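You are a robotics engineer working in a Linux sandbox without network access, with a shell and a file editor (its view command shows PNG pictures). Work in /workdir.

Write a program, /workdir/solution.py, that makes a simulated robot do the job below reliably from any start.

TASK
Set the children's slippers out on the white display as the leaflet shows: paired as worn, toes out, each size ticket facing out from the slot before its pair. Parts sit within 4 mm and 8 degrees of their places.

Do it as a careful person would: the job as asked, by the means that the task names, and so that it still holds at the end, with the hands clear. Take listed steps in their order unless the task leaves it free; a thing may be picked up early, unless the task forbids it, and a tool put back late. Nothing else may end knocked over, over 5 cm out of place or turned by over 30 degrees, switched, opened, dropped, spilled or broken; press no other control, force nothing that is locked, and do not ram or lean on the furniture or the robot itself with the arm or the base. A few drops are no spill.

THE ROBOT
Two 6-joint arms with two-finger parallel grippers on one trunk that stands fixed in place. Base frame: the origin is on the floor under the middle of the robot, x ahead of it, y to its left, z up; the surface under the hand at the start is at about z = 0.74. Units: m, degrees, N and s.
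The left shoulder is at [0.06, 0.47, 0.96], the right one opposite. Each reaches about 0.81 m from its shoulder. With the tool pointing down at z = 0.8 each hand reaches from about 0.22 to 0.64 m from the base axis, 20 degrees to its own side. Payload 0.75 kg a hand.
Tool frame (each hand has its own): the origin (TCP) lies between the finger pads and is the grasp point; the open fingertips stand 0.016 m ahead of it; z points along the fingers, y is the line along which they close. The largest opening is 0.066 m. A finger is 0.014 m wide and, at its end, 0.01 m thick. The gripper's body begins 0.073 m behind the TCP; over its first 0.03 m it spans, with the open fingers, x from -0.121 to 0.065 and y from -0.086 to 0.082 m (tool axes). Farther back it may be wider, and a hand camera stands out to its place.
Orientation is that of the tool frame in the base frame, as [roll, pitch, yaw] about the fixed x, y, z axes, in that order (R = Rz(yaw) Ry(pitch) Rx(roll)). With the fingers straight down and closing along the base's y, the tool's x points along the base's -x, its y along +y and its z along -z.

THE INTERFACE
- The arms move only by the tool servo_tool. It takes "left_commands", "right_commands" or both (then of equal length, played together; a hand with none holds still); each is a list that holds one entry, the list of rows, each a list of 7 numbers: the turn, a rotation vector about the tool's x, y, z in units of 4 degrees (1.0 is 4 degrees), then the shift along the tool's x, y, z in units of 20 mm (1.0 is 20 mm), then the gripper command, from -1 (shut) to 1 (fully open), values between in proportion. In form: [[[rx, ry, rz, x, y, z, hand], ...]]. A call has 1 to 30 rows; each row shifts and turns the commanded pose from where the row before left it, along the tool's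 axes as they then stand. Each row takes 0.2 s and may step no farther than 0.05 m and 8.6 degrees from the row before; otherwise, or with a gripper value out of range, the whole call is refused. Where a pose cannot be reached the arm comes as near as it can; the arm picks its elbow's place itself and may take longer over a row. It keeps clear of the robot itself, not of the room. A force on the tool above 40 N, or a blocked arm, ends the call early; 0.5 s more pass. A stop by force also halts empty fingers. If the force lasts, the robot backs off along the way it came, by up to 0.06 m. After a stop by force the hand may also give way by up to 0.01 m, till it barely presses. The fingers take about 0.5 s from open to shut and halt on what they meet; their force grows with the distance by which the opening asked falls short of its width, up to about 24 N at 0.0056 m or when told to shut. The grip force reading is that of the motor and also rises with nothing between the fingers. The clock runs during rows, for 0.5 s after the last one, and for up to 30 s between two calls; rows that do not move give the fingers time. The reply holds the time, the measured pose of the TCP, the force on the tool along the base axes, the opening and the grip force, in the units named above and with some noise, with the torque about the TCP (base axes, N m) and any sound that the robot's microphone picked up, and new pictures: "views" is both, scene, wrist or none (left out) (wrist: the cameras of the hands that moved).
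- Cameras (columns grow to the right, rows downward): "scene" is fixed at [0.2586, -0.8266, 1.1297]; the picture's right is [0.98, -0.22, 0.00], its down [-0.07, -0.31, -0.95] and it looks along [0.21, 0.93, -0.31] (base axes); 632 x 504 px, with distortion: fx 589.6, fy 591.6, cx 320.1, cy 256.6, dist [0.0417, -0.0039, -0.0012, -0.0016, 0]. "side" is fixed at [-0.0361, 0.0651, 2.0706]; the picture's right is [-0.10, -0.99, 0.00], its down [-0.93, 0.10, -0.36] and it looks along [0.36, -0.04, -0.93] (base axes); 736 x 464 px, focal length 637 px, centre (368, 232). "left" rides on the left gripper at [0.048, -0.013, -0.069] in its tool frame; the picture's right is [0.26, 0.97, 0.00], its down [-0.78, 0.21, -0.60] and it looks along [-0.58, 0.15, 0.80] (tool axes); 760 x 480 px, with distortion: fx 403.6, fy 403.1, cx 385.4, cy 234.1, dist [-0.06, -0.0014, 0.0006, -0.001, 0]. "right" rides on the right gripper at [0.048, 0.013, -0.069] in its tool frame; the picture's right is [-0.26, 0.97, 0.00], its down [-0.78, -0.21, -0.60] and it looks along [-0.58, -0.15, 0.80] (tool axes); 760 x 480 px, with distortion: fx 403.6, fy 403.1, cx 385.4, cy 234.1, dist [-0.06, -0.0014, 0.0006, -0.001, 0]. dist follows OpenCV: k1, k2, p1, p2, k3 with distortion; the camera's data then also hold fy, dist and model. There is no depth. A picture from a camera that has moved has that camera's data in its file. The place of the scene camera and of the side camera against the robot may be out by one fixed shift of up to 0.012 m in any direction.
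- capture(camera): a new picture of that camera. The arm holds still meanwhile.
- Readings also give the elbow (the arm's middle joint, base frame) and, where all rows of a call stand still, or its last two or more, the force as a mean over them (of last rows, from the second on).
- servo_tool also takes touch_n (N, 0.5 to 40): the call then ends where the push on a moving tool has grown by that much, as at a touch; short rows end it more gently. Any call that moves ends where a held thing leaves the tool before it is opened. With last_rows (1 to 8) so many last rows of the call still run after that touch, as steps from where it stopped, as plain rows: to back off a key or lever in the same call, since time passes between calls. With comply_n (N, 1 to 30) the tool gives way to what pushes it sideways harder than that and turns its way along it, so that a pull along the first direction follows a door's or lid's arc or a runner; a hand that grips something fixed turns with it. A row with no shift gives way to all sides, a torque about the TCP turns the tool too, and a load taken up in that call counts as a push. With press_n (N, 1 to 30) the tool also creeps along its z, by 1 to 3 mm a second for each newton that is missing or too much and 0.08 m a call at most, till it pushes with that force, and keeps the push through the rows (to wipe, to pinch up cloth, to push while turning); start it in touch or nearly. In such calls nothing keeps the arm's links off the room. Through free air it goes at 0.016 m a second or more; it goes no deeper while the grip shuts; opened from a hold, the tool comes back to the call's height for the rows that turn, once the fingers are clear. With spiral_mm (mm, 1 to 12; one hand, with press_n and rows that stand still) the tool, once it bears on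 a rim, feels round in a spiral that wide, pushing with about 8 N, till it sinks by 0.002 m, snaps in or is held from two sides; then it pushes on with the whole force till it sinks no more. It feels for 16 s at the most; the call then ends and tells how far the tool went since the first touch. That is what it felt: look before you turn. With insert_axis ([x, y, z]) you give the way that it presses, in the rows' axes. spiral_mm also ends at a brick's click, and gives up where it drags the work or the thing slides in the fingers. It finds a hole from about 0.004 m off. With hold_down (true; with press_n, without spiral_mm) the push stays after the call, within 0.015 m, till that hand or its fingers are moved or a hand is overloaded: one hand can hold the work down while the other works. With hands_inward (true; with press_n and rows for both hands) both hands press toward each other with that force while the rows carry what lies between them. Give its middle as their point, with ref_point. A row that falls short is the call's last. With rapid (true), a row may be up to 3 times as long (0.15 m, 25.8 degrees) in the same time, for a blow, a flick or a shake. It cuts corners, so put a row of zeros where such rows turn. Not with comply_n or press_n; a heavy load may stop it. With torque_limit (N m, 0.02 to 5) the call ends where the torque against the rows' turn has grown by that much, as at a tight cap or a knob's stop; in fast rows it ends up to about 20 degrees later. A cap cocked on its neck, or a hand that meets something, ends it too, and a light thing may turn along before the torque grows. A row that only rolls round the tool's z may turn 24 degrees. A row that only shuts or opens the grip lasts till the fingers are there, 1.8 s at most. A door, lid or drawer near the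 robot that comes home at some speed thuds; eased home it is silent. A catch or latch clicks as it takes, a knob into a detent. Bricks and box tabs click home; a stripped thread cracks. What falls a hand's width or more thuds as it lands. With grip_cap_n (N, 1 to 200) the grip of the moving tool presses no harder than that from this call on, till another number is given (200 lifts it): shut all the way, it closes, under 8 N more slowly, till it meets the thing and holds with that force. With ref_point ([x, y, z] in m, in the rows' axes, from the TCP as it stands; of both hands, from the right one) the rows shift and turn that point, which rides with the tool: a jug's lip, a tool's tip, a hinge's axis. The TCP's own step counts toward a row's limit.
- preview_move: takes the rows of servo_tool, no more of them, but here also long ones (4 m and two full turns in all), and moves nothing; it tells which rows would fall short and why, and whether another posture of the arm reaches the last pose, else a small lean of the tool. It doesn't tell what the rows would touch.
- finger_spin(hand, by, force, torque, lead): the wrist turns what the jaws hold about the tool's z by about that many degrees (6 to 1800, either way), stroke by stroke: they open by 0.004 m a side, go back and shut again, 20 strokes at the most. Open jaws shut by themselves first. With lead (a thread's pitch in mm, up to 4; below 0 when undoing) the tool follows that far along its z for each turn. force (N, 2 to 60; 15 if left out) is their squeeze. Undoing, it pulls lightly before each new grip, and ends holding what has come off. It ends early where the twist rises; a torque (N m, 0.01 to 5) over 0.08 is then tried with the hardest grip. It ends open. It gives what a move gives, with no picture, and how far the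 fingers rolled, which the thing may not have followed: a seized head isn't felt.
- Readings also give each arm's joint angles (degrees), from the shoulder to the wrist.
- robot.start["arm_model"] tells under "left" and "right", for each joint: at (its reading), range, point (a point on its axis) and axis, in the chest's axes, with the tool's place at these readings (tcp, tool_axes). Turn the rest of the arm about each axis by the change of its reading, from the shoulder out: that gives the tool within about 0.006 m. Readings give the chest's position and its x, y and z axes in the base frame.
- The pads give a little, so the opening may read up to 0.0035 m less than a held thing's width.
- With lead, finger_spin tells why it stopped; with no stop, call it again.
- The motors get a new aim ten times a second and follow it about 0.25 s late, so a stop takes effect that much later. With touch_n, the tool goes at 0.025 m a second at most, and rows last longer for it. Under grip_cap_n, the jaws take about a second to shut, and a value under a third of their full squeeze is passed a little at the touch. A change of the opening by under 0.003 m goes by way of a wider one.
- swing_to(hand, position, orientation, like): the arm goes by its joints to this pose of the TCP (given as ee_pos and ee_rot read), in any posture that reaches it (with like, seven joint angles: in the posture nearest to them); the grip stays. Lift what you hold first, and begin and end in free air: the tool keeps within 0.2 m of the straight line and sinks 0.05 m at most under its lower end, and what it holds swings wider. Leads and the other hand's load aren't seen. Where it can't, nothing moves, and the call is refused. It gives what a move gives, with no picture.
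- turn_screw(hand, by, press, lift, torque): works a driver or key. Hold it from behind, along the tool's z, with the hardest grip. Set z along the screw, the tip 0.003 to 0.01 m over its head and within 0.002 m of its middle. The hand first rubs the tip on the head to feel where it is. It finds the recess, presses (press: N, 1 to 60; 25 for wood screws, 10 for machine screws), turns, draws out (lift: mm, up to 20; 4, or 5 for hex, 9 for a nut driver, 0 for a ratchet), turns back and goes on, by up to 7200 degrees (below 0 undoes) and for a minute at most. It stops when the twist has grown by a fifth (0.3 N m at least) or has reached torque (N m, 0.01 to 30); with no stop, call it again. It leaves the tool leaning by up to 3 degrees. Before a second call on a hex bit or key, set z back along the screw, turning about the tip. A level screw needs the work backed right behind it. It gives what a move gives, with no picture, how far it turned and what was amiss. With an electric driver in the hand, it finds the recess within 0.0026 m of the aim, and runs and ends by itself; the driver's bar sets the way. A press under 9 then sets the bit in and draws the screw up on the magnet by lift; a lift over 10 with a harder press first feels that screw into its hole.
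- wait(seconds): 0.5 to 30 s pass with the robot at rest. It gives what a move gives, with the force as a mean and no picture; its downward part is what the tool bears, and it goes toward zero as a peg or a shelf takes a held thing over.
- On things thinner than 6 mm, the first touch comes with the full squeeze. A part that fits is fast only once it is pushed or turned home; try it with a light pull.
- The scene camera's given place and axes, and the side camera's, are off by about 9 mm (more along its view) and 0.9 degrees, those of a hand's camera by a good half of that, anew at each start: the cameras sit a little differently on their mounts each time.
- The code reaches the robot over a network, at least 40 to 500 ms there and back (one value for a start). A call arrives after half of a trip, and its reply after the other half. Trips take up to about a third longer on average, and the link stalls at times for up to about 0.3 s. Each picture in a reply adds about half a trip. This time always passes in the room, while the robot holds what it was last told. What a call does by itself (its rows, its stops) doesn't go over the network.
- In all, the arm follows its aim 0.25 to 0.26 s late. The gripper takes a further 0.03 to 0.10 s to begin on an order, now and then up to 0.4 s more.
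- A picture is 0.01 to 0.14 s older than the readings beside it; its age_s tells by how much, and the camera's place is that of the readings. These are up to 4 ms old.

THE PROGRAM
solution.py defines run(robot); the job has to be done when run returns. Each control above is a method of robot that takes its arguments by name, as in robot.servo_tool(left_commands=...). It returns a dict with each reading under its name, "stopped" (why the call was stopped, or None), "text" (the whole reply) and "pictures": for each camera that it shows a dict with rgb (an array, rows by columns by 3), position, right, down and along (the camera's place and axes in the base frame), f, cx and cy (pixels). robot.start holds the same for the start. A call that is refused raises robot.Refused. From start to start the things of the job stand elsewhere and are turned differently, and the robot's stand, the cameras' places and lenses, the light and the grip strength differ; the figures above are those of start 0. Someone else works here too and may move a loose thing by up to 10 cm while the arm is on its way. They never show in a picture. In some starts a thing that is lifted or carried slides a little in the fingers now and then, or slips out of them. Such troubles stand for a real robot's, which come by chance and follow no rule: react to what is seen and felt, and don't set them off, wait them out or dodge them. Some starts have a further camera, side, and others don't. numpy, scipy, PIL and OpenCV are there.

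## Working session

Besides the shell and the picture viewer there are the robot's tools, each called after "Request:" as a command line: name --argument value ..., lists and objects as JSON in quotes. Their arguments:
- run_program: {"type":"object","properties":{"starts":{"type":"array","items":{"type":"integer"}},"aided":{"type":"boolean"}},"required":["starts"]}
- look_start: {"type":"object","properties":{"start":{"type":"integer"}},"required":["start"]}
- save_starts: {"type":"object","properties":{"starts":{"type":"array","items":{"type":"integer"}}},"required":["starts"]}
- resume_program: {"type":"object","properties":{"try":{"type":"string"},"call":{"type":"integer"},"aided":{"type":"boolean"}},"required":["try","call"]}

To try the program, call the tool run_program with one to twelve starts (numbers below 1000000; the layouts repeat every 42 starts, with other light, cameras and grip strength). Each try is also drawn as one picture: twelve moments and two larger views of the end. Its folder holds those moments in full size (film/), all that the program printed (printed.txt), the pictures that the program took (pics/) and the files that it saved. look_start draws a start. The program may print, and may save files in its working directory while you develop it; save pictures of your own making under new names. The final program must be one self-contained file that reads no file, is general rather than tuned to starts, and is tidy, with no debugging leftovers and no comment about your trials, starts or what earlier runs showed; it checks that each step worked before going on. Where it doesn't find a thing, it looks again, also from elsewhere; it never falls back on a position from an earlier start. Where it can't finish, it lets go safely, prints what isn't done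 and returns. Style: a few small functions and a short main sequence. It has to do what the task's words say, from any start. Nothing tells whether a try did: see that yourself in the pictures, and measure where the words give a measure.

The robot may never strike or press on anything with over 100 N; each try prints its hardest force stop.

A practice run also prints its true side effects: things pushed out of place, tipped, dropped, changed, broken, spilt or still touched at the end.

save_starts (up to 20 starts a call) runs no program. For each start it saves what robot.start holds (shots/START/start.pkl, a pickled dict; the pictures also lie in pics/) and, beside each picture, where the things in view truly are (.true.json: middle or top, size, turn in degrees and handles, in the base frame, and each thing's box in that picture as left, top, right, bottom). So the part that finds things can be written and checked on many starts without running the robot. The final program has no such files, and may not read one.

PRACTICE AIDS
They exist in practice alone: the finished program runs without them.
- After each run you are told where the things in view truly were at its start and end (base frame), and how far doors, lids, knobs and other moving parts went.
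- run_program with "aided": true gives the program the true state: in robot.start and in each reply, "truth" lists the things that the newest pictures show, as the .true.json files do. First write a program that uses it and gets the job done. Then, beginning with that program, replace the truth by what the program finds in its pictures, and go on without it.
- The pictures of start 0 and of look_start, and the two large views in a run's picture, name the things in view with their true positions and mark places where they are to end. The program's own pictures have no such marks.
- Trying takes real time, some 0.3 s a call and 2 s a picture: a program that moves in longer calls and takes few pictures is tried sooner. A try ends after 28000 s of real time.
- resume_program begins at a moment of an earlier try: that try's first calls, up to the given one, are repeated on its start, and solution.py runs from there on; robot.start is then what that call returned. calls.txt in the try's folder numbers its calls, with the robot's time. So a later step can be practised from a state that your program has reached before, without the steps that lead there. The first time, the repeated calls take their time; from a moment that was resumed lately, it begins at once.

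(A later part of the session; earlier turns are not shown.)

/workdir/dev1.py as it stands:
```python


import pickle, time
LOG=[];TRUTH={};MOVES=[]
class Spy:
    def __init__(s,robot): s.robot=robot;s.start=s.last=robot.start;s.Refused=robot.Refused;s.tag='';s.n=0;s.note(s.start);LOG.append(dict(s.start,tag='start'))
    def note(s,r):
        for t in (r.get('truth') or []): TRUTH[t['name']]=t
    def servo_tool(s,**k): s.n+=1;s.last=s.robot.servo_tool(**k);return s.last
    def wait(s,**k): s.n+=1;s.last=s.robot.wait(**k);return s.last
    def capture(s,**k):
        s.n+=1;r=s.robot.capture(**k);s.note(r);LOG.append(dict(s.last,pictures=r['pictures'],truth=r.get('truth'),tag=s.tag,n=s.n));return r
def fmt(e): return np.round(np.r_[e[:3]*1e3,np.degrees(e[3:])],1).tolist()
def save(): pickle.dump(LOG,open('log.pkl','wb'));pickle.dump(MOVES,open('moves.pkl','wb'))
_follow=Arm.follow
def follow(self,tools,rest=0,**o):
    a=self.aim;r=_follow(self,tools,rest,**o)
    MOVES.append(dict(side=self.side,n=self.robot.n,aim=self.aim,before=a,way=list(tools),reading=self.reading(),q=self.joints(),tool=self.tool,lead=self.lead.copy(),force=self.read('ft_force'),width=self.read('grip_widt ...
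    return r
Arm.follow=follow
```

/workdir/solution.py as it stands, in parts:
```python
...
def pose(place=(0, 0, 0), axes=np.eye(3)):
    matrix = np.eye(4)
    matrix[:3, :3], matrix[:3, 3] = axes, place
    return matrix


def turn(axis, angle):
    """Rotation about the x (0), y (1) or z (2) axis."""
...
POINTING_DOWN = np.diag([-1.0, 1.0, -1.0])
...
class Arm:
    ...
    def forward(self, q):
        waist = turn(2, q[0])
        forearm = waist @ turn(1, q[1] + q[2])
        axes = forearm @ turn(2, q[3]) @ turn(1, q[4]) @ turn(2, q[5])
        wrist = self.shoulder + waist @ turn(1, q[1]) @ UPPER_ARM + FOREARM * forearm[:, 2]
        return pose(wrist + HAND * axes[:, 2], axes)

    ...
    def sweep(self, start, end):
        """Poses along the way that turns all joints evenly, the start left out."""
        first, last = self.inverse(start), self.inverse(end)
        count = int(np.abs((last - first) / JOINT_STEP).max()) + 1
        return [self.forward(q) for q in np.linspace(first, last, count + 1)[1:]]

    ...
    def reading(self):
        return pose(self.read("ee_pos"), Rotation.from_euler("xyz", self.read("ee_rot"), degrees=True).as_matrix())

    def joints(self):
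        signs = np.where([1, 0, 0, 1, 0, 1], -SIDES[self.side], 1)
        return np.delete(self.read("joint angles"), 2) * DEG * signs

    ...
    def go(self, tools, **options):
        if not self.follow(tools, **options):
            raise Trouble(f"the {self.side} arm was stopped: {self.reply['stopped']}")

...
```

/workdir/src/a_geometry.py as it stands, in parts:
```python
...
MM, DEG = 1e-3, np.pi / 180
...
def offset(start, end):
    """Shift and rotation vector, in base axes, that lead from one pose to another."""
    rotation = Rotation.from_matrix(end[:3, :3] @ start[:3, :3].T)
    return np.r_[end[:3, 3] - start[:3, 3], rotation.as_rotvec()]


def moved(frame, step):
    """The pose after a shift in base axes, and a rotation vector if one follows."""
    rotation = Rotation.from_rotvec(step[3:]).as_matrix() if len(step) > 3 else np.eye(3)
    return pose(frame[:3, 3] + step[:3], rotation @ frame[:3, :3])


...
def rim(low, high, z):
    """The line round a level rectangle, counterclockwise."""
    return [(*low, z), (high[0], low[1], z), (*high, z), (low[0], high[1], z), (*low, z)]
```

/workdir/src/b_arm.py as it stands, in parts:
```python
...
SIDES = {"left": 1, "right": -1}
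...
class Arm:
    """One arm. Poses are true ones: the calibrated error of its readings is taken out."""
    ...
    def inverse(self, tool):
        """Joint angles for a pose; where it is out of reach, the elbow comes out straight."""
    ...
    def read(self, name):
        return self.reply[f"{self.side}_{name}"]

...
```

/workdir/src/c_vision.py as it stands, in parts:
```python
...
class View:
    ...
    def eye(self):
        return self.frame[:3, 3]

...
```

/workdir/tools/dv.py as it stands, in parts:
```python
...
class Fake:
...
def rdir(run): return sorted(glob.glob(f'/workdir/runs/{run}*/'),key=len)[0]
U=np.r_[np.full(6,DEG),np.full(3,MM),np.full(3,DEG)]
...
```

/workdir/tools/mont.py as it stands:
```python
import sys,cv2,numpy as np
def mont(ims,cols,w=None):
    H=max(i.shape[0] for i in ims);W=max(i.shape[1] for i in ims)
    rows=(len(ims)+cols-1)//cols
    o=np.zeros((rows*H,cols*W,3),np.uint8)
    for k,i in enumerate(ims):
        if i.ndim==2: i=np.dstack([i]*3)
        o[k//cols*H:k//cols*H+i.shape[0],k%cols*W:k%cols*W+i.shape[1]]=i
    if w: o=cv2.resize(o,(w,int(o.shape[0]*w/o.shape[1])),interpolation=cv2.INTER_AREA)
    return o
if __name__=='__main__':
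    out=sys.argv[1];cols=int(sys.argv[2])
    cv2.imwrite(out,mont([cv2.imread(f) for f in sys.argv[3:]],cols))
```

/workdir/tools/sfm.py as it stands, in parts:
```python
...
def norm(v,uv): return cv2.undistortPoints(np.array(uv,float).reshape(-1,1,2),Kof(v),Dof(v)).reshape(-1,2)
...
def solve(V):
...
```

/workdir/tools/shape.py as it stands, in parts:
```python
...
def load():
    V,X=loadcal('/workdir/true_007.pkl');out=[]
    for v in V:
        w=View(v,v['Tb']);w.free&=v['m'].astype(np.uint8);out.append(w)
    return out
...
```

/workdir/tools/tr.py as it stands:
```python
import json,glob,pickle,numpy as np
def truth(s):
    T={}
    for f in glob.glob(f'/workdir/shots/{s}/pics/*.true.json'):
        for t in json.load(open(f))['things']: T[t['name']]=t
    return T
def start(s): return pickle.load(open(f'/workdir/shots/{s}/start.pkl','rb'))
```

View /workdir/v/a.png

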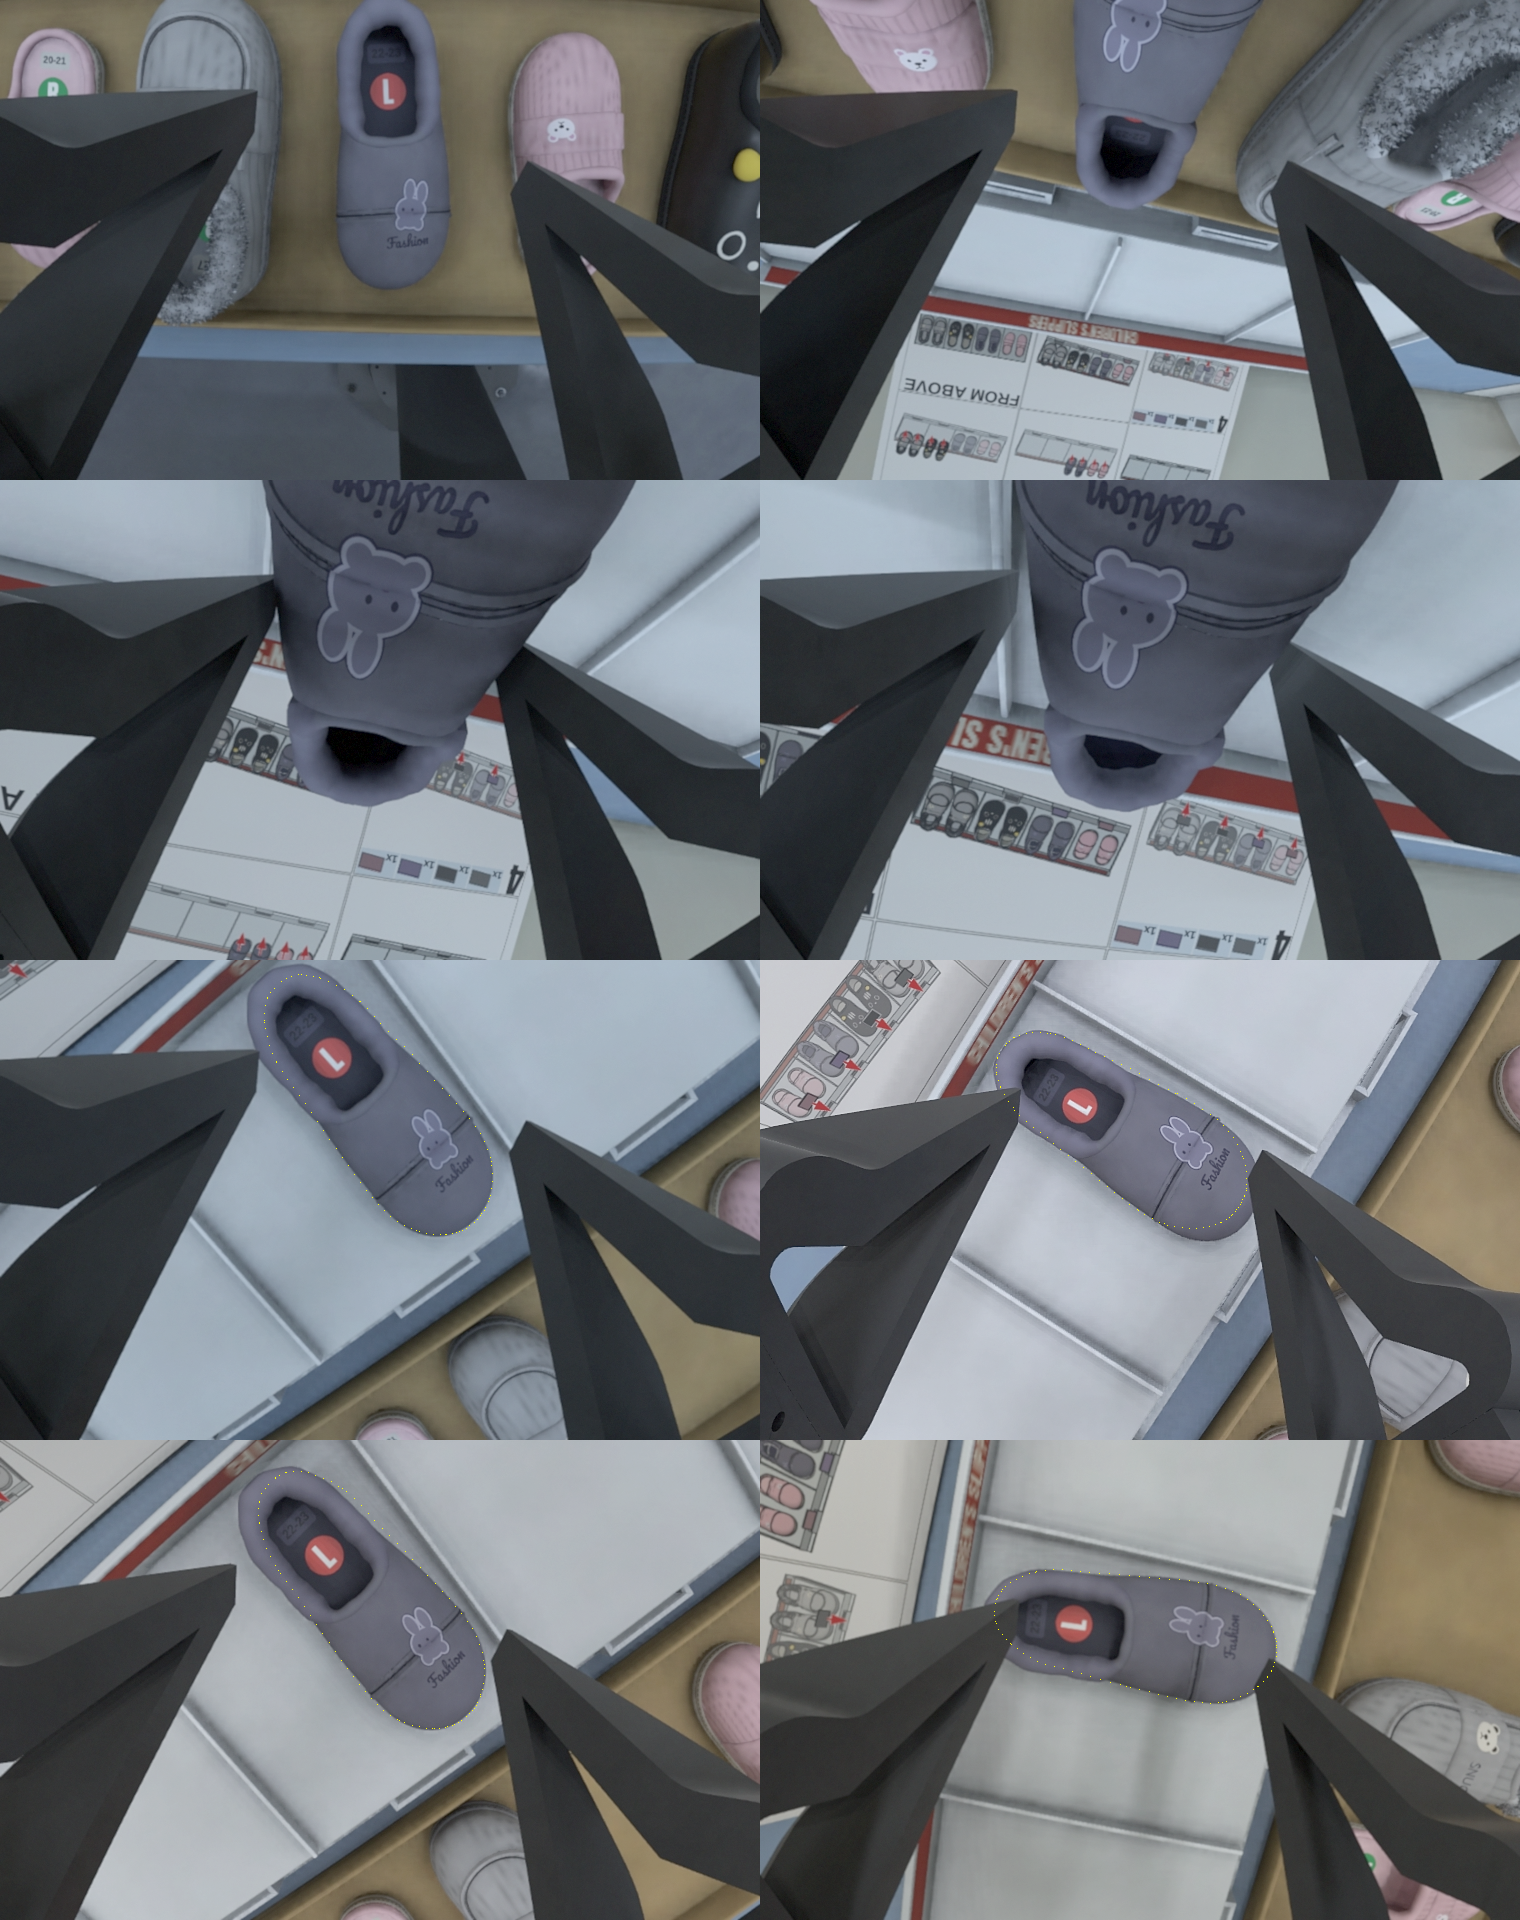

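```bash
cd /workdir; cat > /tmp/t.py <<'EOF'
exec(open('/workdir/tools/dv.py').read())
runs=['018_start0','018_start7','018_start15','018_start21','019_start11','019_start32']
for ri,run in enumerate(runs):
    a0=pickle.load(open(rdir(run)+'log.pkl','rb'))[0];A={h:Arm(Fake(a0),h) for h in SIDES};M=pickle.load(open(rdir(run)+'moves.pkl','rb'))
    for side in A:
        a=A[side];D=[];prev=None
        for m in M:
            if m['side']!=side or m['stopped']: continue
            qc=a.inverse(m['aim']);q=a.inverse(m['reading']);
            if m['way']:
                qb=a.inverse(m['before']) if len(m['way'])<3 else qc-(a.inverse(m['way'][-1])-a.inverse(m['way'][-3]))
                d=qc-qb
            D.append(np.r_[qc-q,d,q,len(m['way']),norm((m['reading'][:3,3]-a.shoulder)[:2]),q-m['q']])
            if run=='019_start11' and m['n']>=85: print(m['n'],'dcmd',(qc-a.inverse(m['before']))/DEG,'dq',(q-prev)/DEG,'lag',(qc-q)/DEG)
            prev=q
        D=np.array(D);s=np.abs(D[:,6:12])>1.2*DEG
        print(run,side,'dead',[round(float(np.median((D[s[:,j],j]*np.sign(D[s[:,j],6+j])))/DEG),2) for j in range(6)],'bias',[round(float((np.median(D[s[:,j]&(D[:,6+j]>0),j])+np.median(D[s[:,j]&(D[:,6+j]<0),j]))/2/DEG),2) for j in range(6)],np.abs(D[:,20:]).max(0)/DEG)
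        if run=='019_start11' and side=='left':
            for j in (1,2): print(j,sorted((round(r,2),int(np.sign(d)),round(l/DEG,2)) for r,d,l in D[s[:,j]&(D[:,18]>0)][:,[19,6+j,j]].tolist()))
EOF
python3 /tmp/t.py
```

```text
018_start0 left dead [0.04, 0.61, 0.4, 0.0, 0.43, 0.33] bias [-0.07, -0.38, 0.19, 0.49, -0.17, -0.21] [0.1  0.37 0.61 0.23 0.33 0.23]
018_start0 right dead [-0.04, 0.72, 0.44, -0.05, 0.4, 0.11] bias [0.08, -0.29, 0.23, -0.25, -0.05, -0.02] [0.14 0.28 0.42 0.3  0.19 0.29]
018_start7 left dead [0.03, 0.4, 0.32, 0.18, 0.22, 0.3] bias [-0.02, -0.38, 0.11, -0.14, -0.11, 0.05] [0.09 0.29 0.38 0.17 0.2  0.21]
018_start7 right dead [0.01, 0.73, 0.42, -0.1, 0.28, 0.21] bias [0.02, -0.19, -0.03, -0.41, -0.12, 0.14] [0.09 0.2  0.17 0.19 0.17 0.27]
018_start15 left dead [0.02, 0.4, 0.08, -0.0, 0.4, 0.13] bias [-0.01, -0.32, -0.08, 0.2, -0.12, -0.24] [0.09 0.25 0.41 0.23 0.22 0.28]
018_start15 right dead [-0.02, 0.84, 0.51, 0.12, 0.42, 0.31] bias [-0.03, -0.15, -0.31, -0.32, -0.02, 0.11] [0.07 0.18 0.18 0.14 0.1  0.25]
018_start21 left dead [0.05, 0.25, 0.19, 0.24, 0.41, 0.27] bias [-0.07, -0.48, 0.45, 0.15, -0.33, -0.17] [0.09 0.54 0.9  0.16 0.52 0.22]
018_start21 right dead [-0.01, 0.59, 0.44, -0.18, 0.3, 0.4] bias [0.18, -0.51, 0.07, -0.73, -0.19, 0.26] [0.09 0.22 0.24 0.32 0.15 0.24]
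85 dcmd [-62.29  75.59 -75.12 -18.99  18.67 -52.73] dq [-62.49  75.31 -76.19 -17.48  19.8  -52.68] lag [ 0.31 -0.35  1.12 -0.43 -0.46  0.34]
86 dcmd [0. 0. 0. 0. 0. 0.] dq [ 0.01  0.12 -0.17 -0.03  0.02 -0.1 ] lag [ 0.3  -0.47  1.29 -0.4  -0.48  0.45]
88 dcmd [-14.32 -20.34  42.25  32.86 -47.26 -32.79] dq [-13.96 -19.27  42.66  32.51 -47.18 -32.44] lag [-0.07 -1.54  0.88 -0.04 -0.57  0.1 ]
90 dcmd [ 0.53  2.77  0.35  0.41 -3.15 -0.26] dq [ 0.33  1.27  0.27  0.69 -3.04 -0.29] lag [ 0.13 -0.04  0.96 -0.33 -0.68  0.13]
91 dcmd [ 0.52  2.35  0.95  0.15 -3.13 -0.2 ] dq [ 0.31  2.1   1.25  0.3  -3.42 -0.56] lag [ 0.33  0.21  0.66 -0.48 -0.38  0.49]
92 dcmd [ 0.2   0.06 -0.21 -0.25  0.37  0.43] dq [ 0.3   0.24  0.08 -0.11  0.18  0.39] lag [ 0.23  0.03  0.37 -0.63 -0.19  0.53]
93 dcmd [-0.04  0.22 -0.44 -0.12  0.06  0.05] dq [ 0.18  0.18 -0.01 -0.42  0.03  0.41] lag [ 0.01  0.07 -0.06 -0.33 -0.17  0.16]
94 dcmd [-0.16  0.28 -0.51  0.25 -0.09 -0.3 ] dq [-0.    0.18 -0.32  0.38 -0.16 -0.42] lag [-0.15  0.17 -0.25 -0.46 -0.1   0.27]
95 dcmd [-0.18  0.09 -0.12 -0.05 -0.06 -0.01] dq [-0.2   0.02  0.01 -0.02 -0.08 -0.19] lag [-0.12  0.24 -0.39 -0.49 -0.07  0.45]
96 dcmd [ 0.47  2.74 -0.46  0.33 -2.36  0.  ] dq [ 0.23  2.92 -0.91  0.28 -1.71 -0.07] lag [ 0.11  0.06  0.06 -0.44 -0.73  0.52]
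97 dcmd [ 0.23 -0.22  0.4   0.06 -0.5   0.07] dq [ 0.31  0.04 -0.11  0.01 -0.42  0.21] lag [ 0.03 -0.21  0.57 -0.4  -0.81  0.38]
98 dcmd [-0.07 -0.26  0.58  0.07 -0.24 -0.17] dq [-0.01 -0.05  0.19 -0.04 -0.55 -0.01] lag [-0.04 -0.41  0.95 -0.28 -0.5   0.22]
99 dcmd [-0.05 -0.21  0.47  0.09  0.15 -0.15] dq [ 0.01  0.04  0.26  0.17 -0.11 -0.17] lag [-0.1  -0.67  1.16 -0.36 -0.24  0.24]
100 dcmd [-0.04 -0.06  0.14 -0.03  0.16 -0.01] dq [ 0.02 -0.02  0.79  0.01  0.03 -0.04] lag [-0.16 -0.71  0.51 -0.4  -0.11  0.27]
101 dcmd [0. 0. 0. 0. 0. 0.] dq [-0.03 -0.03  0.04 -0.03  0.2   0.09] lag [-0.13 -0.68  0.47 -0.37 -0.31  0.17]
019_start11 left dead [0.07, 0.46, 0.34, 0.18, 0.43, 0.35] bias [0.0, -0.61, 0.28, 0.07, -0.29, 0.09] [0.07 0.19 0.3  0.25 0.2  0.24]
1 [(0.23, -1, -0.63), (0.23, -1, -0.47), (0.34, 1, 0.85), (0.37, 1, 0.51), (0.4, -1, -1.27), (0.4, 1, 0.2), (0.46, -1, -1.57), (0.48, 1, 0.04), (0.5, -1, -1.54), (0.5, 1, -0.04), (0.5, 1, 0.21), (0.51, 1, -0.35), (0.51, 1, 0.06), (0.52, 1, -0.18), (0.54, -1, -1.67), (0.54, -1, -1.37), (0.63, 1, 0.32)]
2 [(0.23, 1, -0.12), (0.23, 1, 0.04), (0.34, 1, 0.11), (0.37, -1, -0.66), (0.4, -1, -0.11), (0.4, 1, 0.34), (0.47, -1, -0.35), (0.48, -1, -0.55), (0.5, 1, 0.88), (0.51, -1, 1.12), (0.52, -1, 0.38), (0.54, 1, 0.67), (0.54, 1, 1.11), (0.55, -1, 0.93), (0.59, 1, 1.92)]
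019_start11 right dead [-0.17, 0.74, 0.54, -0.14, 0.42, 0.42] bias [0.18, -0.21, -0.26, -0.55, 0.04, 0.31] [0.08 0.17 0.22 0.23 0.12 0.16]
019_start32 left dead [0.05, 0.51, 0.32, -0.13, 0.38, 0.13] bias [-0.07, -0.39, 0.13, 0.41, -0.12, -0.13] [0.09 0.27 0.45 0.16 0.25 0.16]
019_start32 right dead [-0.08, 0.51, 0.35, 0.19, 0.18, 0.16] bias [-0.01, -0.31, 0.28, -0.05, -0.28, 0.09] [0.08 0.21 0.26 0.24 0.18 0.23]
```

```bash
cd /workdir; cat > /tmp/run1.py <<'EOF'
def run(robot):
    robot=Spy(robot);arm=Arm(robot,'left');out=[]
    base=pose([.5,.15,.9],turn(1,-20*DEG)@POINTING_DOWN)
    arm.go(arm.sweep(arm.tool,base));q0=arm.inverse(base)
    for j,st in ((0,.08),(1,.12),(2,.12),(3,.15),(4,.15)):
        for k in list(range(1,26))+list(range(24,-8,-1))+[0]:
            q=q0.copy();q[j]+=k*st*DEG;arm.go([arm.forward(q)])
            out.append((j,k*st,arm.reading(),arm.joints(),arm.read('ft_force')))
    pickle.dump((q0,out),open('steps.pkl','wb'))
EOF
cat src/[a-y]_*.py dev1.py /tmp/run1.py > solution.py
```

```text
(no output)
```

Request:
run_program --starts '[11,21]'

```text
start 11: the program ran to its end; ended at 229 s after 291 calls; force stops 0; side effects: none; picture: runs/020_start11/film.png
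truly, at the start (base frame, m): small right-foot pink mule middle [0.366, 0.265, 0.765], turned -95.0 degrees; small left-foot pink mule middle [0.367, -0.026, 0.765], turned 96.0 degrees; pink size ticket middle [0.627, -0.33, 0.767], turned -103.0 degrees; small right-foot purple rabbit slipper middle [0.367, -0.219, 0.768], turned 85.0 degrees; small left-foot purple rabbit slipper middle [0.366, 0.072, 0.768], turned -86.0 degrees; purple size ticket middle [0.557, -0.314, 0.767], turned -103.0 degrees; small right-foot black cat slipper middle [0.367, -0.123, 0.769], turned -93.0 degrees; small left-foot black cat slipper middle [0.365, 0.362, 0.77], turned 94.0 degrees; black size ticket middle [0.662, -0.339, 0.767], turned -103.0 degrees; small right-foot grey bear slipper middle [0.366, 0.169, 0.773], turned 88.0 degrees; small left-foot grey bear slipper middle [0.367, -0.316, 0.773], turned -88.0 degrees; grey size ticket middle [0.592, -0.322, 0.767], turned -103.0 degrees; long carton tray middle [0.366, 0.023, 0.753], turned -90.0 degrees; red-dot baby slipper middle [0.36, 0.475, 0.756], turned -87.0 degrees; ticket holder middle [0.609, -0.326, 0.75], turned -103.0 degrees
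truly, at the end (base frame, m): small right-foot pink mule middle [0.366, 0.265, 0.765], turned -95.0 degrees; small left-foot pink mule middle [0.367, -0.026, 0.765], turned 96.0 degrees; pink size ticket middle [0.627, -0.33, 0.767], turned -103.0 degrees; small right-foot purple rabbit slipper middle [0.367, -0.219, 0.768], turned 85.0 degrees; small left-foot purple rabbit slipper middle [0.366, 0.072, 0.768], turned -86.0 degrees; purple size ticket middle [0.557, -0.314, 0.767], turned -103.0 degrees; small right-foot black cat slipper middle [0.367, -0.123, 0.769], turned -93.0 degrees; small left-foot black cat slipper middle [0.365, 0.362, 0.77], turned 94.0 degrees; black size ticket middle [0.662, -0.339, 0.767], turned -103.0 degrees; small right-foot grey bear slipper middle [0.366, 0.169, 0.773], turned 88.0 degrees; small left-foot grey bear slipper middle [0.367, -0.316, 0.773], turned -88.0 degrees; grey size ticket middle [0.592, -0.322, 0.767], turned -103.0 degrees; long carton tray middle [0.366, 0.023, 0.753], turned -90.0 degrees; slipper leaflet middle [0.834, 0.076, 0.873], turned -95.0 degrees; red-dot baby slipper middle [0.36, 0.475, 0.756], turned -87.0 degrees; ticket holder middle [0.609, -0.326, 0.75], turned -103.0 degrees
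truly, parts that move: pink gift box right inner wall turns from 90 (shut) to 0 (open) degrees: 0 at the start, 0 to 0 on the way, 0 at the end

start 21: the program ran to its end; ended at 247 s after 291 calls; force stops 0; side effects: none; picture: runs/020_start21/film.png
truly, at the start (base frame, m): small right-foot pink mule middle [0.44, 0.306, 0.765], turned -95.0 degrees; small left-foot pink mule middle [0.439, 0.015, 0.765], turned 96.0 degrees; pink size ticket middle [0.678, -0.316, 0.767], turned -88.0 degrees; small right-foot purple rabbit slipper middle [0.438, -0.178, 0.768], turned 85.0 degrees; small left-foot purple rabbit slipper middle [0.439, 0.113, 0.768], turned -86.0 degrees; purple size ticket middle [0.606, -0.318, 0.767], turned -88.0 degrees; small right-foot black cat slipper middle [0.438, -0.082, 0.769], turned -93.0 degrees; small left-foot black cat slipper middle [0.441, 0.403, 0.77], turned 94.0 degrees; black size ticket middle [0.713, -0.315, 0.767], turned -88.0 degrees; small right-foot grey bear slipper middle [0.44, 0.21, 0.773], turned 88.0 degrees; small left-foot grey bear slipper middle [0.437, -0.275, 0.773], turned -88.0 degrees; grey size ticket middle [0.642, -0.317, 0.767], turned -88.0 degrees; long carton tray middle [0.439, 0.064, 0.753], turned -90.0 degrees; red-dot baby slipper middle [0.41, 0.525, 0.756], turned -87.0 degrees
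truly, at the end (base frame, m): small right-foot pink mule middle [0.44, 0.306, 0.765], turned -95.0 degrees; small left-foot pink mule middle [0.439, 0.015, 0.765], turned 96.0 degrees; pink size ticket middle [0.678, -0.316, 0.767], turned -88.0 degrees; small right-foot purple rabbit slipper middle [0.438, -0.178, 0.768], turned 85.0 degrees; small left-foot purple rabbit slipper middle [0.439, 0.113, 0.768], turned -86.0 degrees; purple size ticket middle [0.606, -0.318, 0.767], turned -88.0 degrees; small right-foot black cat slipper middle [0.438, -0.082, 0.769], turned -93.0 degrees; small left-foot black cat slipper middle [0.441, 0.403, 0.77], turned 94.0 degrees; black size ticket middle [0.713, -0.315, 0.767], turned -88.0 degrees; small right-foot grey bear slipper middle [0.44, 0.21, 0.773], turned 88.0 degrees; small left-foot grey bear slipper middle [0.437, -0.275, 0.773], turned -88.0 degrees; grey size ticket middle [0.642, -0.317, 0.767], turned -88.0 degrees; long carton tray middle [0.439, 0.064, 0.753], turned -90.0 degrees; slipper leaflet middle [0.893, 0.187, 0.873], turned -93.0 degrees; red-dot baby slipper middle [0.41, 0.525, 0.756], turned -87.0 degrees
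```

```bash
cd /workdir; cat > /tmp/t.py <<'EOF'
exec(open('/workdir/tools/dv.py').read())
img=np.full((1000,1500,3),255,np.uint8)
for ri,run in enumerate(['020_start11','020_start21']):
    q0,O=pickle.load(open(rdir(run)+'steps.pkl','rb'));a=Arm(Fake(start(0)),'left')
    J=np.array([offset(a.forward(q0),a.forward(q0+1e-4*e))/1e-4 for e in np.eye(6)]).T
    for j in range(5):
        R=[o for o in O if o[0]==j];c=np.array([o[1] for o in R]);P=np.array([o[2][:3,3] for o in R]);Q=np.array([o[3] for o in R])/DEG
        d=(P-P[0])@J[:3,j]/(J[:3,j]@J[:3,j])/DEG
        print(run,j,'mm/deg %.1f'%(norm(J[:3,j])*DEG/MM),'others',np.ptp(Q,axis=0).round(1),'\n  steps',np.round(np.diff(d)*100).astype(int).tolist())
        pts=np.c_[c,d]*75*[1,-1]+[90+300*j-20,380+500*ri]
        cv2.polylines(img,[pts.astype(np.int32)],False,(0,0,0),1)
        for p in pts: cv2.circle(img,tuple(p.astype(int).tolist()),2,(0,0,255),-1)
cv2.imwrite('v/steps.png',img)
EOF
python3 /tmp/t.py
```

```text
020_start11 0 mm/deg 9.5 others [2.1 0.7 0.8 0.4 0.7 0.7] 
  steps [4, 15, 9, 0, 17, 2, 3, 17, 16, 0, 20, 2, 1, 11, 3, 4, 13, 5, 15, 1, 1, 15, 0, 16, 1, 0, 0, -9, -1, -1, -13, 0, -6, -21, -1, -9, -2, -13, -14, -5, -1, -14, -1, -7, -20, -8, -10, 0, -9, -2, -1, -11, -9, -4, -13, -4, 19]
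020_start11 1 mm/deg 9.5 others [0.1 2.4 0.5 0.3 0.6 0.4] 
  steps [0, 4, 0, 0, 6, 2, 47, 17, 13, 5, 0, 2, 1, 15, 4, 15, 29, 13, 3, 7, 3, 15, 32, 21, 0, 0, 0, -1, -2, 0, 0, -7, 0, -1, -2, -3, 1, -2, 1, -10, -5, 1, -32, -15, -3, 1, -5, -44, -13, -3, -2, -7, -48, -5, -11, -3, 0]
020_start11 2 mm/deg 7.7 others [0.1 0.3 4.  0.4 1.  0.4] 
  steps [-2, 19, 14, 2, 22, 0, -1, 35, 5, 6, 7, 24, 16, 20, 1, 9, 3, 25, 15, 4, 11, 30, 23, 2, 4, 6, -11, -12, -6, -27, -23, -17, -17, -2, -2, -1, -3, -5, -15, -41, -6, -3, -22, -27, -20, -16, -2, -2, -5, -35, -4, -2, -14, -14, -4, -30, 4]
020_start11 3 mm/deg 2.9 others [0.  0.1 0.6 4.  0.8 0.5] 
  steps [31, 1, 27, 1, 30, 1, 0, 36, 0, 0, 24, 46, 2, 27, 1, 0, 31, 7, 30, 2, -3, 25, 4, -3, -18, 1, 1, -3, -24, 1, -2, -47, -3, -2, -3, -25, -54, 8, 1, -30, -2, -14, -3, -46, 1, -3, 0, -44, -2, -2, -59, -1, -2, 0, -48, -1, 73]
020_start11 4 mm/deg 3.5 others [0.1 0.  0.7 0.4 3.8 0.6] 
  steps [2, 20, 62, 6, -2, 2, 10, 2, 61, -4, 0, 5, 14, 24, 2, 54, 0, 0, 4, 69, 0, 19, 5, 12, 5, 0, 0, -7, -23, -3, -3, -57, -2, -5, -26, -5, -14, -5, -53, -5, -5, -4, -8, -33, -64, 1, 0, -38, -2, -8, -6, -21, -5, -59, 1, 3, 23]
020_start21 0 mm/deg 9.5 others [2.3 0.5 0.6 0.5 0.8 1. ] 
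  steps [0, 3, 3, 7, 0, 12, 2, 19, 7, 7, 8, 2, 1, 16, 1, 11, 3, 12, 12, 1, 14, 13, 10, 5, -1, -2, -9, 0, 0, -3, -4, -16, -2, -12, -2, -21, -1, -12, 5, -15, -5, -20, 0, -14, -3, -10, -12, -15, -3, -7, -7, -19, -5, -3, -8, -6, 28]
020_start21 1 mm/deg 9.5 others [0.2 2.3 0.7 0.4 0.9 0.4] 
  steps [2, -1, 2, 2, 1, 5, 40, 9, 2, 12, 36, 16, 0, 3, 5, 2, 23, 9, 9, 14, 37, 23, 0, 4, 13, 1, -3, 1, 4, 0, -2, -2, -5, -2, -1, -3, -2, -3, -19, -6, -18, -2, -10, -42, -1, -7, -3, -8, -19, -4, 0, -10, -12, -11, -35, -4, -1]
020_start21 2 mm/deg 7.7 others [0.1 0.3 3.9 0.4 0.9 0.7] 
  steps [1, 0, 2, 36, 1, 12, 12, 32, 1, 7, 20, 0, 32, 0, 27, 14, 6, 13, 17, 23, 5, 15, 4, -2, 1, -1, -1, -3, -5, -28, -2, -14, -14, -9, -20, -17, -5, -4, -15, -21, -19, -27, -2, -8, -34, -4, 1, -3, -19, -3, -25, -37, -5, -2, -2, -27, 28]
020_start21 3 mm/deg 2.9 others [0.  0.1 0.6 4.4 0.5 0.5] 
  steps [-17, 22, 2, 0, 44, 6, 21, 5, 1, 44, -3, 2, 0, 30, 32, 0, 2, 0, 62, 0, 0, 3, 77, -1, 3, 1, -42, -1, 0, 0, -44, -2, -2, -38, -2, -30, -2, 1, -46, 0, -2, -36, -1, 0, -37, -3, -27, -1, -45, -1, 1, -46, 0, 0, -35, -3, 57]
020_start21 4 mm/deg 3.5 others [0.  0.1 0.5 0.3 4.1 0.4] 
  steps [0, 0, 34, 4, 5, -1, 68, -3, -2, 5, 55, 0, 0, 15, 25, 54, -2, 2, 22, 2, 0, 70, -12, -6, 3, 2, -1, -10, -15, -17, -2, -37, 0, -22, 0, -15, -2, -39, -29, -34, 0, -37, -1, -31, -5, -4, -29, -2, -23, -4, -5, -9, -61, -2, -37, 0, 52]
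```

```bash
cd /workdir; cat > /tmp/t.py <<'EOF'
exec(open('/workdir/tools/dv.py').read())
for ri,run in enumerate(['020_start11']):
    q0,O=pickle.load(open(rdir(run)+'steps.pkl','rb'));a=Arm(Fake(start(0)),'left')
    for j in (0,1):
        R=[o for o in O if o[0]==j];Q=np.array([o[3] for o in R])/DEG;P=np.array([o[2][:3,3] for o in R])
        for k in range(6): print(j,k,' '.join('%d'%round(x*10) for x in Q[:,k]-Q[0,k]))
        d=np.array([offset(a.forward(q0+np.eye(6)[j]*o[1]*DEG),o[2]) for o in R])/U[6:]
        for k in range(3): print(' xyz'[k+1],' '.join('%d'%round(x*10) for x in d[:,k]))
EOF
python3 /tmp/t.py; cat runs/011_start0/solution.py | tail -25; head -c 2500 runs/011_start0/printed.txt
```

```text
0 0 0 1 2 3 3 5 5 5 7 8 9 10 11 11 12 12 13 14 14 16 16 16 17 17 19 19 19 19 18 18 18 17 17 16 14 14 13 13 11 10 9 9 9 9 8 6 4 3 3 2 2 2 0 0 -1 -2 -2 0
0 1 0 1 1 3 3 3 3 4 4 4 4 4 4 4 4 4 4 5 5 5 5 6 6 6 6 6 6 6 6 6 6 6 6 6 6 6 6 6 6 7 7 7 7 7 7 7 7 7 7 7 7 7 7 7 7 7 7 7
0 2 0 -1 -1 -4 -4 -5 -5 -5 -5 -5 -5 -5 -5 -5 -5 -5 -5 -6 -7 -7 -7 -7 -7 -7 -7 -7 -7 -7 -7 -7 -8 -8 -8 -8 -8 -8 -7 -7 -7 -7 -7 -7 -7 -7 -7 -7 -7 -7 -7 -7 -7 -7 -7 -7 -7 -8 -8 -7
0 3 0 0 0 0 0 0 1 1 1 1 1 1 1 2 2 2 2 2 2 2 2 2 2 2 2 2 2 2 2 3 2 2 2 2 2 2 2 2 2 2 2 2 -1 -1 -1 1 2 2 2 2 2 2 2 2 2 2 2 2
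0 4 0 0 -1 -1 -1 -1 -1 -1 -1 -1 -2 -2 -3 -3 -3 -3 -5 0 0 0 0 0 -2 -2 -3 -3 -3 -3 -3 -2 2 0 0 0 0 0 -3 -4 -4 -4 -4 -4 -4 -4 -4 -3 -3 -3 -3 0 0 0 0 0 0 0 0 -1
0 5 0 0 0 1 1 1 0 0 0 0 0 2 -1 -1 -1 -1 -1 -1 -1 -1 -1 -1 -3 -3 -3 -3 -3 -3 -5 -5 -1 -1 -1 -1 -1 -1 -3 -3 -3 -3 -3 -3 0 1 1 1 1 0 0 -1 0 0 0 0 0 -1 0 1
x -46 -44 -38 -28 -31 -23 -25 -27 -23 -17 -22 -15 -15 -19 -16 -18 -17 -24 -23 -20 -23 -26 -16 -21 -16 -11 -6 -2 -1 2 -2 0 4 6 -2 1 6 10 6 2 3 8 4 7 6 0 0 0 4 -3 0 5 2 3 5 3 5 -14
y 0 -6 -2 -9 -16 -11 -16 -20 -14 -8 -14 -5 -11 -17 -15 -19 -25 -15 -19 -13 -19 -26 -24 -30 -25 -17 -11 -5 -6 -1 10 2 9 10 0 6 3 7 3 -1 1 7 2 7 9 -1 0 -3 4 7 11 16 14 13 16 12 15 -14
z 8 5 7 3 4 3 4 4 5 3 3 6 7 6 6 6 5 -3 -3 0 0 1 2 1 1 0 0 -1 -2 -2 -4 2 1 1 -5 -6 -9 -10 -9 -10 -11 -11 -14 -14 -13 -13 -13 -13 -14 -15 -15 -14 -14 -12 -12 -14 -14 -12
1 0 0 0 0 0 0 0 0 0 0 0 0 0 0 0 0 0 0 0 0 1 1 1 1 1 1 1 1 1 1 1 1 1 1 1 1 1 1 1 1 1 1 1 1 1 1 1 1 1 1 1 1 1 1 1 1 1 1 1
1 1 0 0 0 0 0 1 1 4 6 8 8 8 9 9 10 10 12 15 16 17 18 18 20 22 24 24 24 24 24 24 24 24 24 24 24 24 24 23 23 23 23 22 22 19 18 18 18 17 13 12 12 12 11 6 5 4 4 4
1 2 0 0 0 0 0 0 0 3 2 2 1 1 1 1 1 1 1 1 1 1 1 1 1 1 1 1 1 0 0 0 0 0 0 0 0 0 0 1 1 0 0 0 0 -1 -1 -1 -1 -1 -1 -1 -1 -2 -2 -1 -1 -1 -1 -1
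1 3 0 0 0 0 0 0 0 0 0 0 0 0 0 0 0 0 0 0 0 0 0 0 0 0 -1 -1 -1 -1 -1 -3 -3 -3 -2 -2 -2 -2 -2 -2 -2 -3 -1 -1 -1 -1 -1 -1 -1 -1 -1 -1 -1 -1 -1 -1 -1 -1 -1 -1
1 4 0 0 2 2 1 -1 -1 1 3 3 3 2 1 1 1 1 1 1 1 1 1 1 -2 0 3 4 4 4 4 3 3 3 1 1 2 3 0 -1 0 2 1 1 2 1 0 0 2 4 1 1 1 1 3 -2 -2 -2 -1 1
1 5 0 0 1 1 1 1 1 1 1 1 1 -1 -1 -1 -1 -1 -1 -1 -1 -1 -1 -1 -1 -2 -1 0 0 0 0 0 0 1 1 1 1 1 1 1 1 2 2 2 2 2 2 2 2 2 2 2 2 2 2 2 2 2 2 0
x -9 -7 -11 -9 -6 -2 -1 -16 -18 -17 -14 -10 -9 -9 -7 -5 -6 -8 -7 -5 -5 -4 0 -7 -15 -18 -18 -20 -21 -21 -22 -21 -18 -19 -23 -26 -20 -22 -25 -30 -22 -22 -26 -20 -16 -16 -18 -22 -14 -13 -14 -15 -21 -6 -6 -5 -8 -6
y -18 -19 -15 -15 -18 -21 -21 -8 -2 -4 -6 -10 -14 -15 -13 -14 -14 -12 -10 -11 -14 -15 -19 -13 -8 -5 -5 -4 -2 -7 -6 -6 -8 -7 -3 0 -6 -7 -4 3 2 3 8 0 -4 -3 4 8 -4 -2 -1 0 2 -8 -5 -9 -6 -6
z -2 10 18 29 41 46 55 24 19 17 24 35 44 55 52 59 57 41 40 49 53 61 57 40 32 21 9 -2 -12 -22 -34 -45 -50 -62 -72 -81 -91 -103 -112 -124 -126 -132 -144 -126 -123 -132 -143 -149 -121 -120 -128 -138 -142 -109 -116 -117 -126 -45
    while views:
        q0=ik(h,d.cmd[h]);views.sort(key=lambda v:np.abs(v[1]-q0).sum())
        k=next((k for k,v in enumerate(views) if min(low(P) for P in jpath(h,d.cmd[h],v[0]))>zmin),None)
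        if k is None: print('dropped',len(views));break
        T,q=views.pop(k);d.jgo(h,T,tag);d.shot(h,tag)
PARK={'left':pose([0.30,0.52,1.05],DOWN),'right':pose([0.30,-0.52,1.05],DOWN)}
def run(robot):
    d=Dev(robot);P0={'right':pose([0.56,-0.08,0.88],orient(10,35)),'left':pose([0.5,0.25,0.88],orient(0,35))}
    for h in SH: d.jgo(h,P0[h])
    out=[]
    def mv(dp,n=1,still=0,tag=''):
        k={}
        for h in SH:
            s=d.cmd[h][:3,:3].T@np.array(dp)/1000/.02/n
            k[h+'_commands']=[[[0,0,0,*map(float,s),1]]*n+[[0,0,0,0,0,0,1]]*still];d.cmd[h][:3,3]+=np.array(dp)/1000
        r=robot.servo_tool(**k);out.append((tag,dp,{h:d.cmd[h].copy() for h in SH},r))
    for i in range(4): mv([0,0,0],tag='zero')
    for a in (0.02,0.1,0.3,1):
        for i in range(10): mv([0,a,0],tag='y%g'%a)
    for a in (-0.3,-1):
        for i in range(10): mv([0,0,a],tag='z%g'%a)
    for i in range(10): mv([.5,0,0],tag='x')
    for i in range(10): mv([0,0,-1],n=8,tag='zslow')
    for i in range(10): mv([0,0,-1],still=8,tag='zstill')
    pickle.dump(out,open('fr.pkl','wb'))
```

```bash
cd /workdir
cat > /tmp/t.py <<'EOF'
exec(open('/workdir/tools/dv.py').read())
runs=['018_start0','018_start7','018_start15','018_start21','019_start11','019_start32']
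ALL=[]
for ri,run in enumerate(runs):
    a0=pickle.load(open(rdir(run)+'log.pkl','rb'))[0];A={h:Arm(Fake(a0),h) for h in SIDES};M=pickle.load(open(rdir(run)+'moves.pkl','rb'))
    for side in A:
        a=A[side];X=[];Y=[];s=np.zeros(6);T0=a.reading();qp=a.inverse(T0)
        for m in M:
            if m['side']!=side or m['stopped']: continue
            for w in m['way']: q=a.inverse(w);s=np.clip(s+(q-qp)/(.6*DEG),-1,1);qp=q
            if m['way'] and len(m['way'])>3: continue
            if not m['way'] and m['width']<.064: continue
            if len(m['way']) and norm(m['lead'])>0: continue
            qc=a.inverse(m['aim']);q=a.inverse(m['reading'])
            G=np.array([(a.inverse(moved(T0,e*1e-4)@inv(T0)@m['aim'])-qc)/1e-4 for e in np.eye(6)]).T
            r=norm((m['reading'][:3,3]-a.shoulder)[:2])
            X.append(np.c_[-G*U[6:]/DEG,np.diag(s*[1,r/.5,1,1,1,1]),np.diag([1,r/.5,1,1,1,1])[:,[1,2,4]]]);Y.append((qc-q)/DEG)
        X=np.vstack(X);Y=np.concatenate(Y);p=np.linalg.solve(X.T@X+np.diag([.003]*3+[.01]*12),X.T@Y)
        print(run,side,'start rot',offset(T0,pose(T0[:3,3],POINTING_DOWN))[3:]/DEG,'fit',p[:6],'dead',p[6:12],'sag',p[12:],'res',(Y-X@p).reshape(-1,6).std(0))
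EOF
python3 /tmp/t.py
```

```text
018_start0 left start rot [-0.7 -0.7  0.2] fit [ 0.52 -0.77  8.54 -0.9  -0.51  0.09] dead [0.04 0.61 0.5  0.23 0.3  0.32] sag [-1.02 -0.73  0.27] res [0.18 0.48 0.4  0.18 0.23 0.23]
018_start0 right start rot [ 0.7 -0.5 -0.2] fit [ 0.79  0.51  4.46  0.6  -0.58  0.  ] dead [0.09 0.71 0.28 0.16 0.22 0.02] sag [-0.66 -0.41 -0.08] res [0.21 0.25 0.42 0.18 0.33 0.22]
018_start7 left start rot [-0.3 -0.8  0.1] fit [ 1.2  -0.47  6.68 -0.38 -0.94  0.07] dead [0.04 0.67 0.4  0.15 0.2  0.25] sag [-0.93 -0.92  0.28] res [0.12 0.27 0.33 0.21 0.25 0.19]
018_start7 right start rot [ 0.7 -0.5 -0.2] fit [-0.37  1.82  7.73  0.9  -0.53  0.08] dead [0.04 0.72 0.36 0.24 0.23 0.17] sag [-0.91 -0.27 -0.08] res [0.17 0.24 0.24 0.17 0.16 0.06]
018_start15 left start rot [-0.8 -0.6  0.2] fit [ 0.24 -0.46  7.33 -0.86 -0.65 -0.08] dead [0.08 0.7  0.43 0.2  0.25 0.05] sag [-0.9  -0.47 -0.01] res [0.22 0.29 0.44 0.2  0.31 0.25]
018_start15 right start rot [ 0.5 -0.6 -0.2] fit [-1.52 -0.55  4.69  0.35 -0.3   0.07] dead [0.01 0.77 0.42 0.11 0.28 0.25] sag [-0.95 -0.17  0.1 ] res [0.14 0.3  0.43 0.18 0.26 0.2 ]
018_start21 left start rot [-0.5 -0.7  0.1] fit [ 0.95 -0.88  5.98 -0.53 -0.61  0.08] dead [0.06 0.61 0.28 0.27 0.27 0.23] sag [-1.11 -0.38  0.1 ] res [0.11 0.21 0.25 0.18 0.16 0.16]
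018_start21 right start rot [ 0.6 -0.6 -0.4] fit [ 0.2   0.15  8.89  0.98 -0.4  -0.1 ] dead [0.08 0.78 0.47 0.23 0.27 0.26] sag [-1.24 -0.32  0.14] res [0.13 0.19 0.26 0.15 0.19 0.23]
019_start11 left start rot [-0.6 -0.8  0.1] fit [ 0.74 -1.42  6.79 -0.79 -0.84  0.06] dead [0.11 0.79 0.47 0.25 0.27 0.23] sag [-1.2  -0.37 -0.06] res [0.21 0.23 0.27 0.2  0.28 0.17]
019_start11 right start rot [ 0.8 -0.6 -0.3] fit [-1.14  0.19  8.36  1.02 -0.53 -0.01] dead [0.03 0.75 0.37 0.27 0.3  0.25] sag [-1.18 -0.11 -0.06] res [0.14 0.2  0.19 0.15 0.13 0.19]
019_start32 left start rot [-0.7 -0.4  0.2] fit [ 0.58 -0.84  6.6  -0.84 -0.6   0.08] dead [0.06 0.76 0.32 0.19 0.23 0.19] sag [-0.9  -0.44 -0.12] res [0.15 0.21 0.37 0.18 0.25 0.21]
019_start32 right start rot [ 0.6 -0.8 -0.2] fit [ 1.88  2.02  3.01  0.47 -0.42 -0.03] dead [0.   0.79 0.51 0.32 0.26 0.22] sag [-0.44 -0.49 -0.14] res [0.15 0.29 0.36 0.25 0.26 0.3 ]
```

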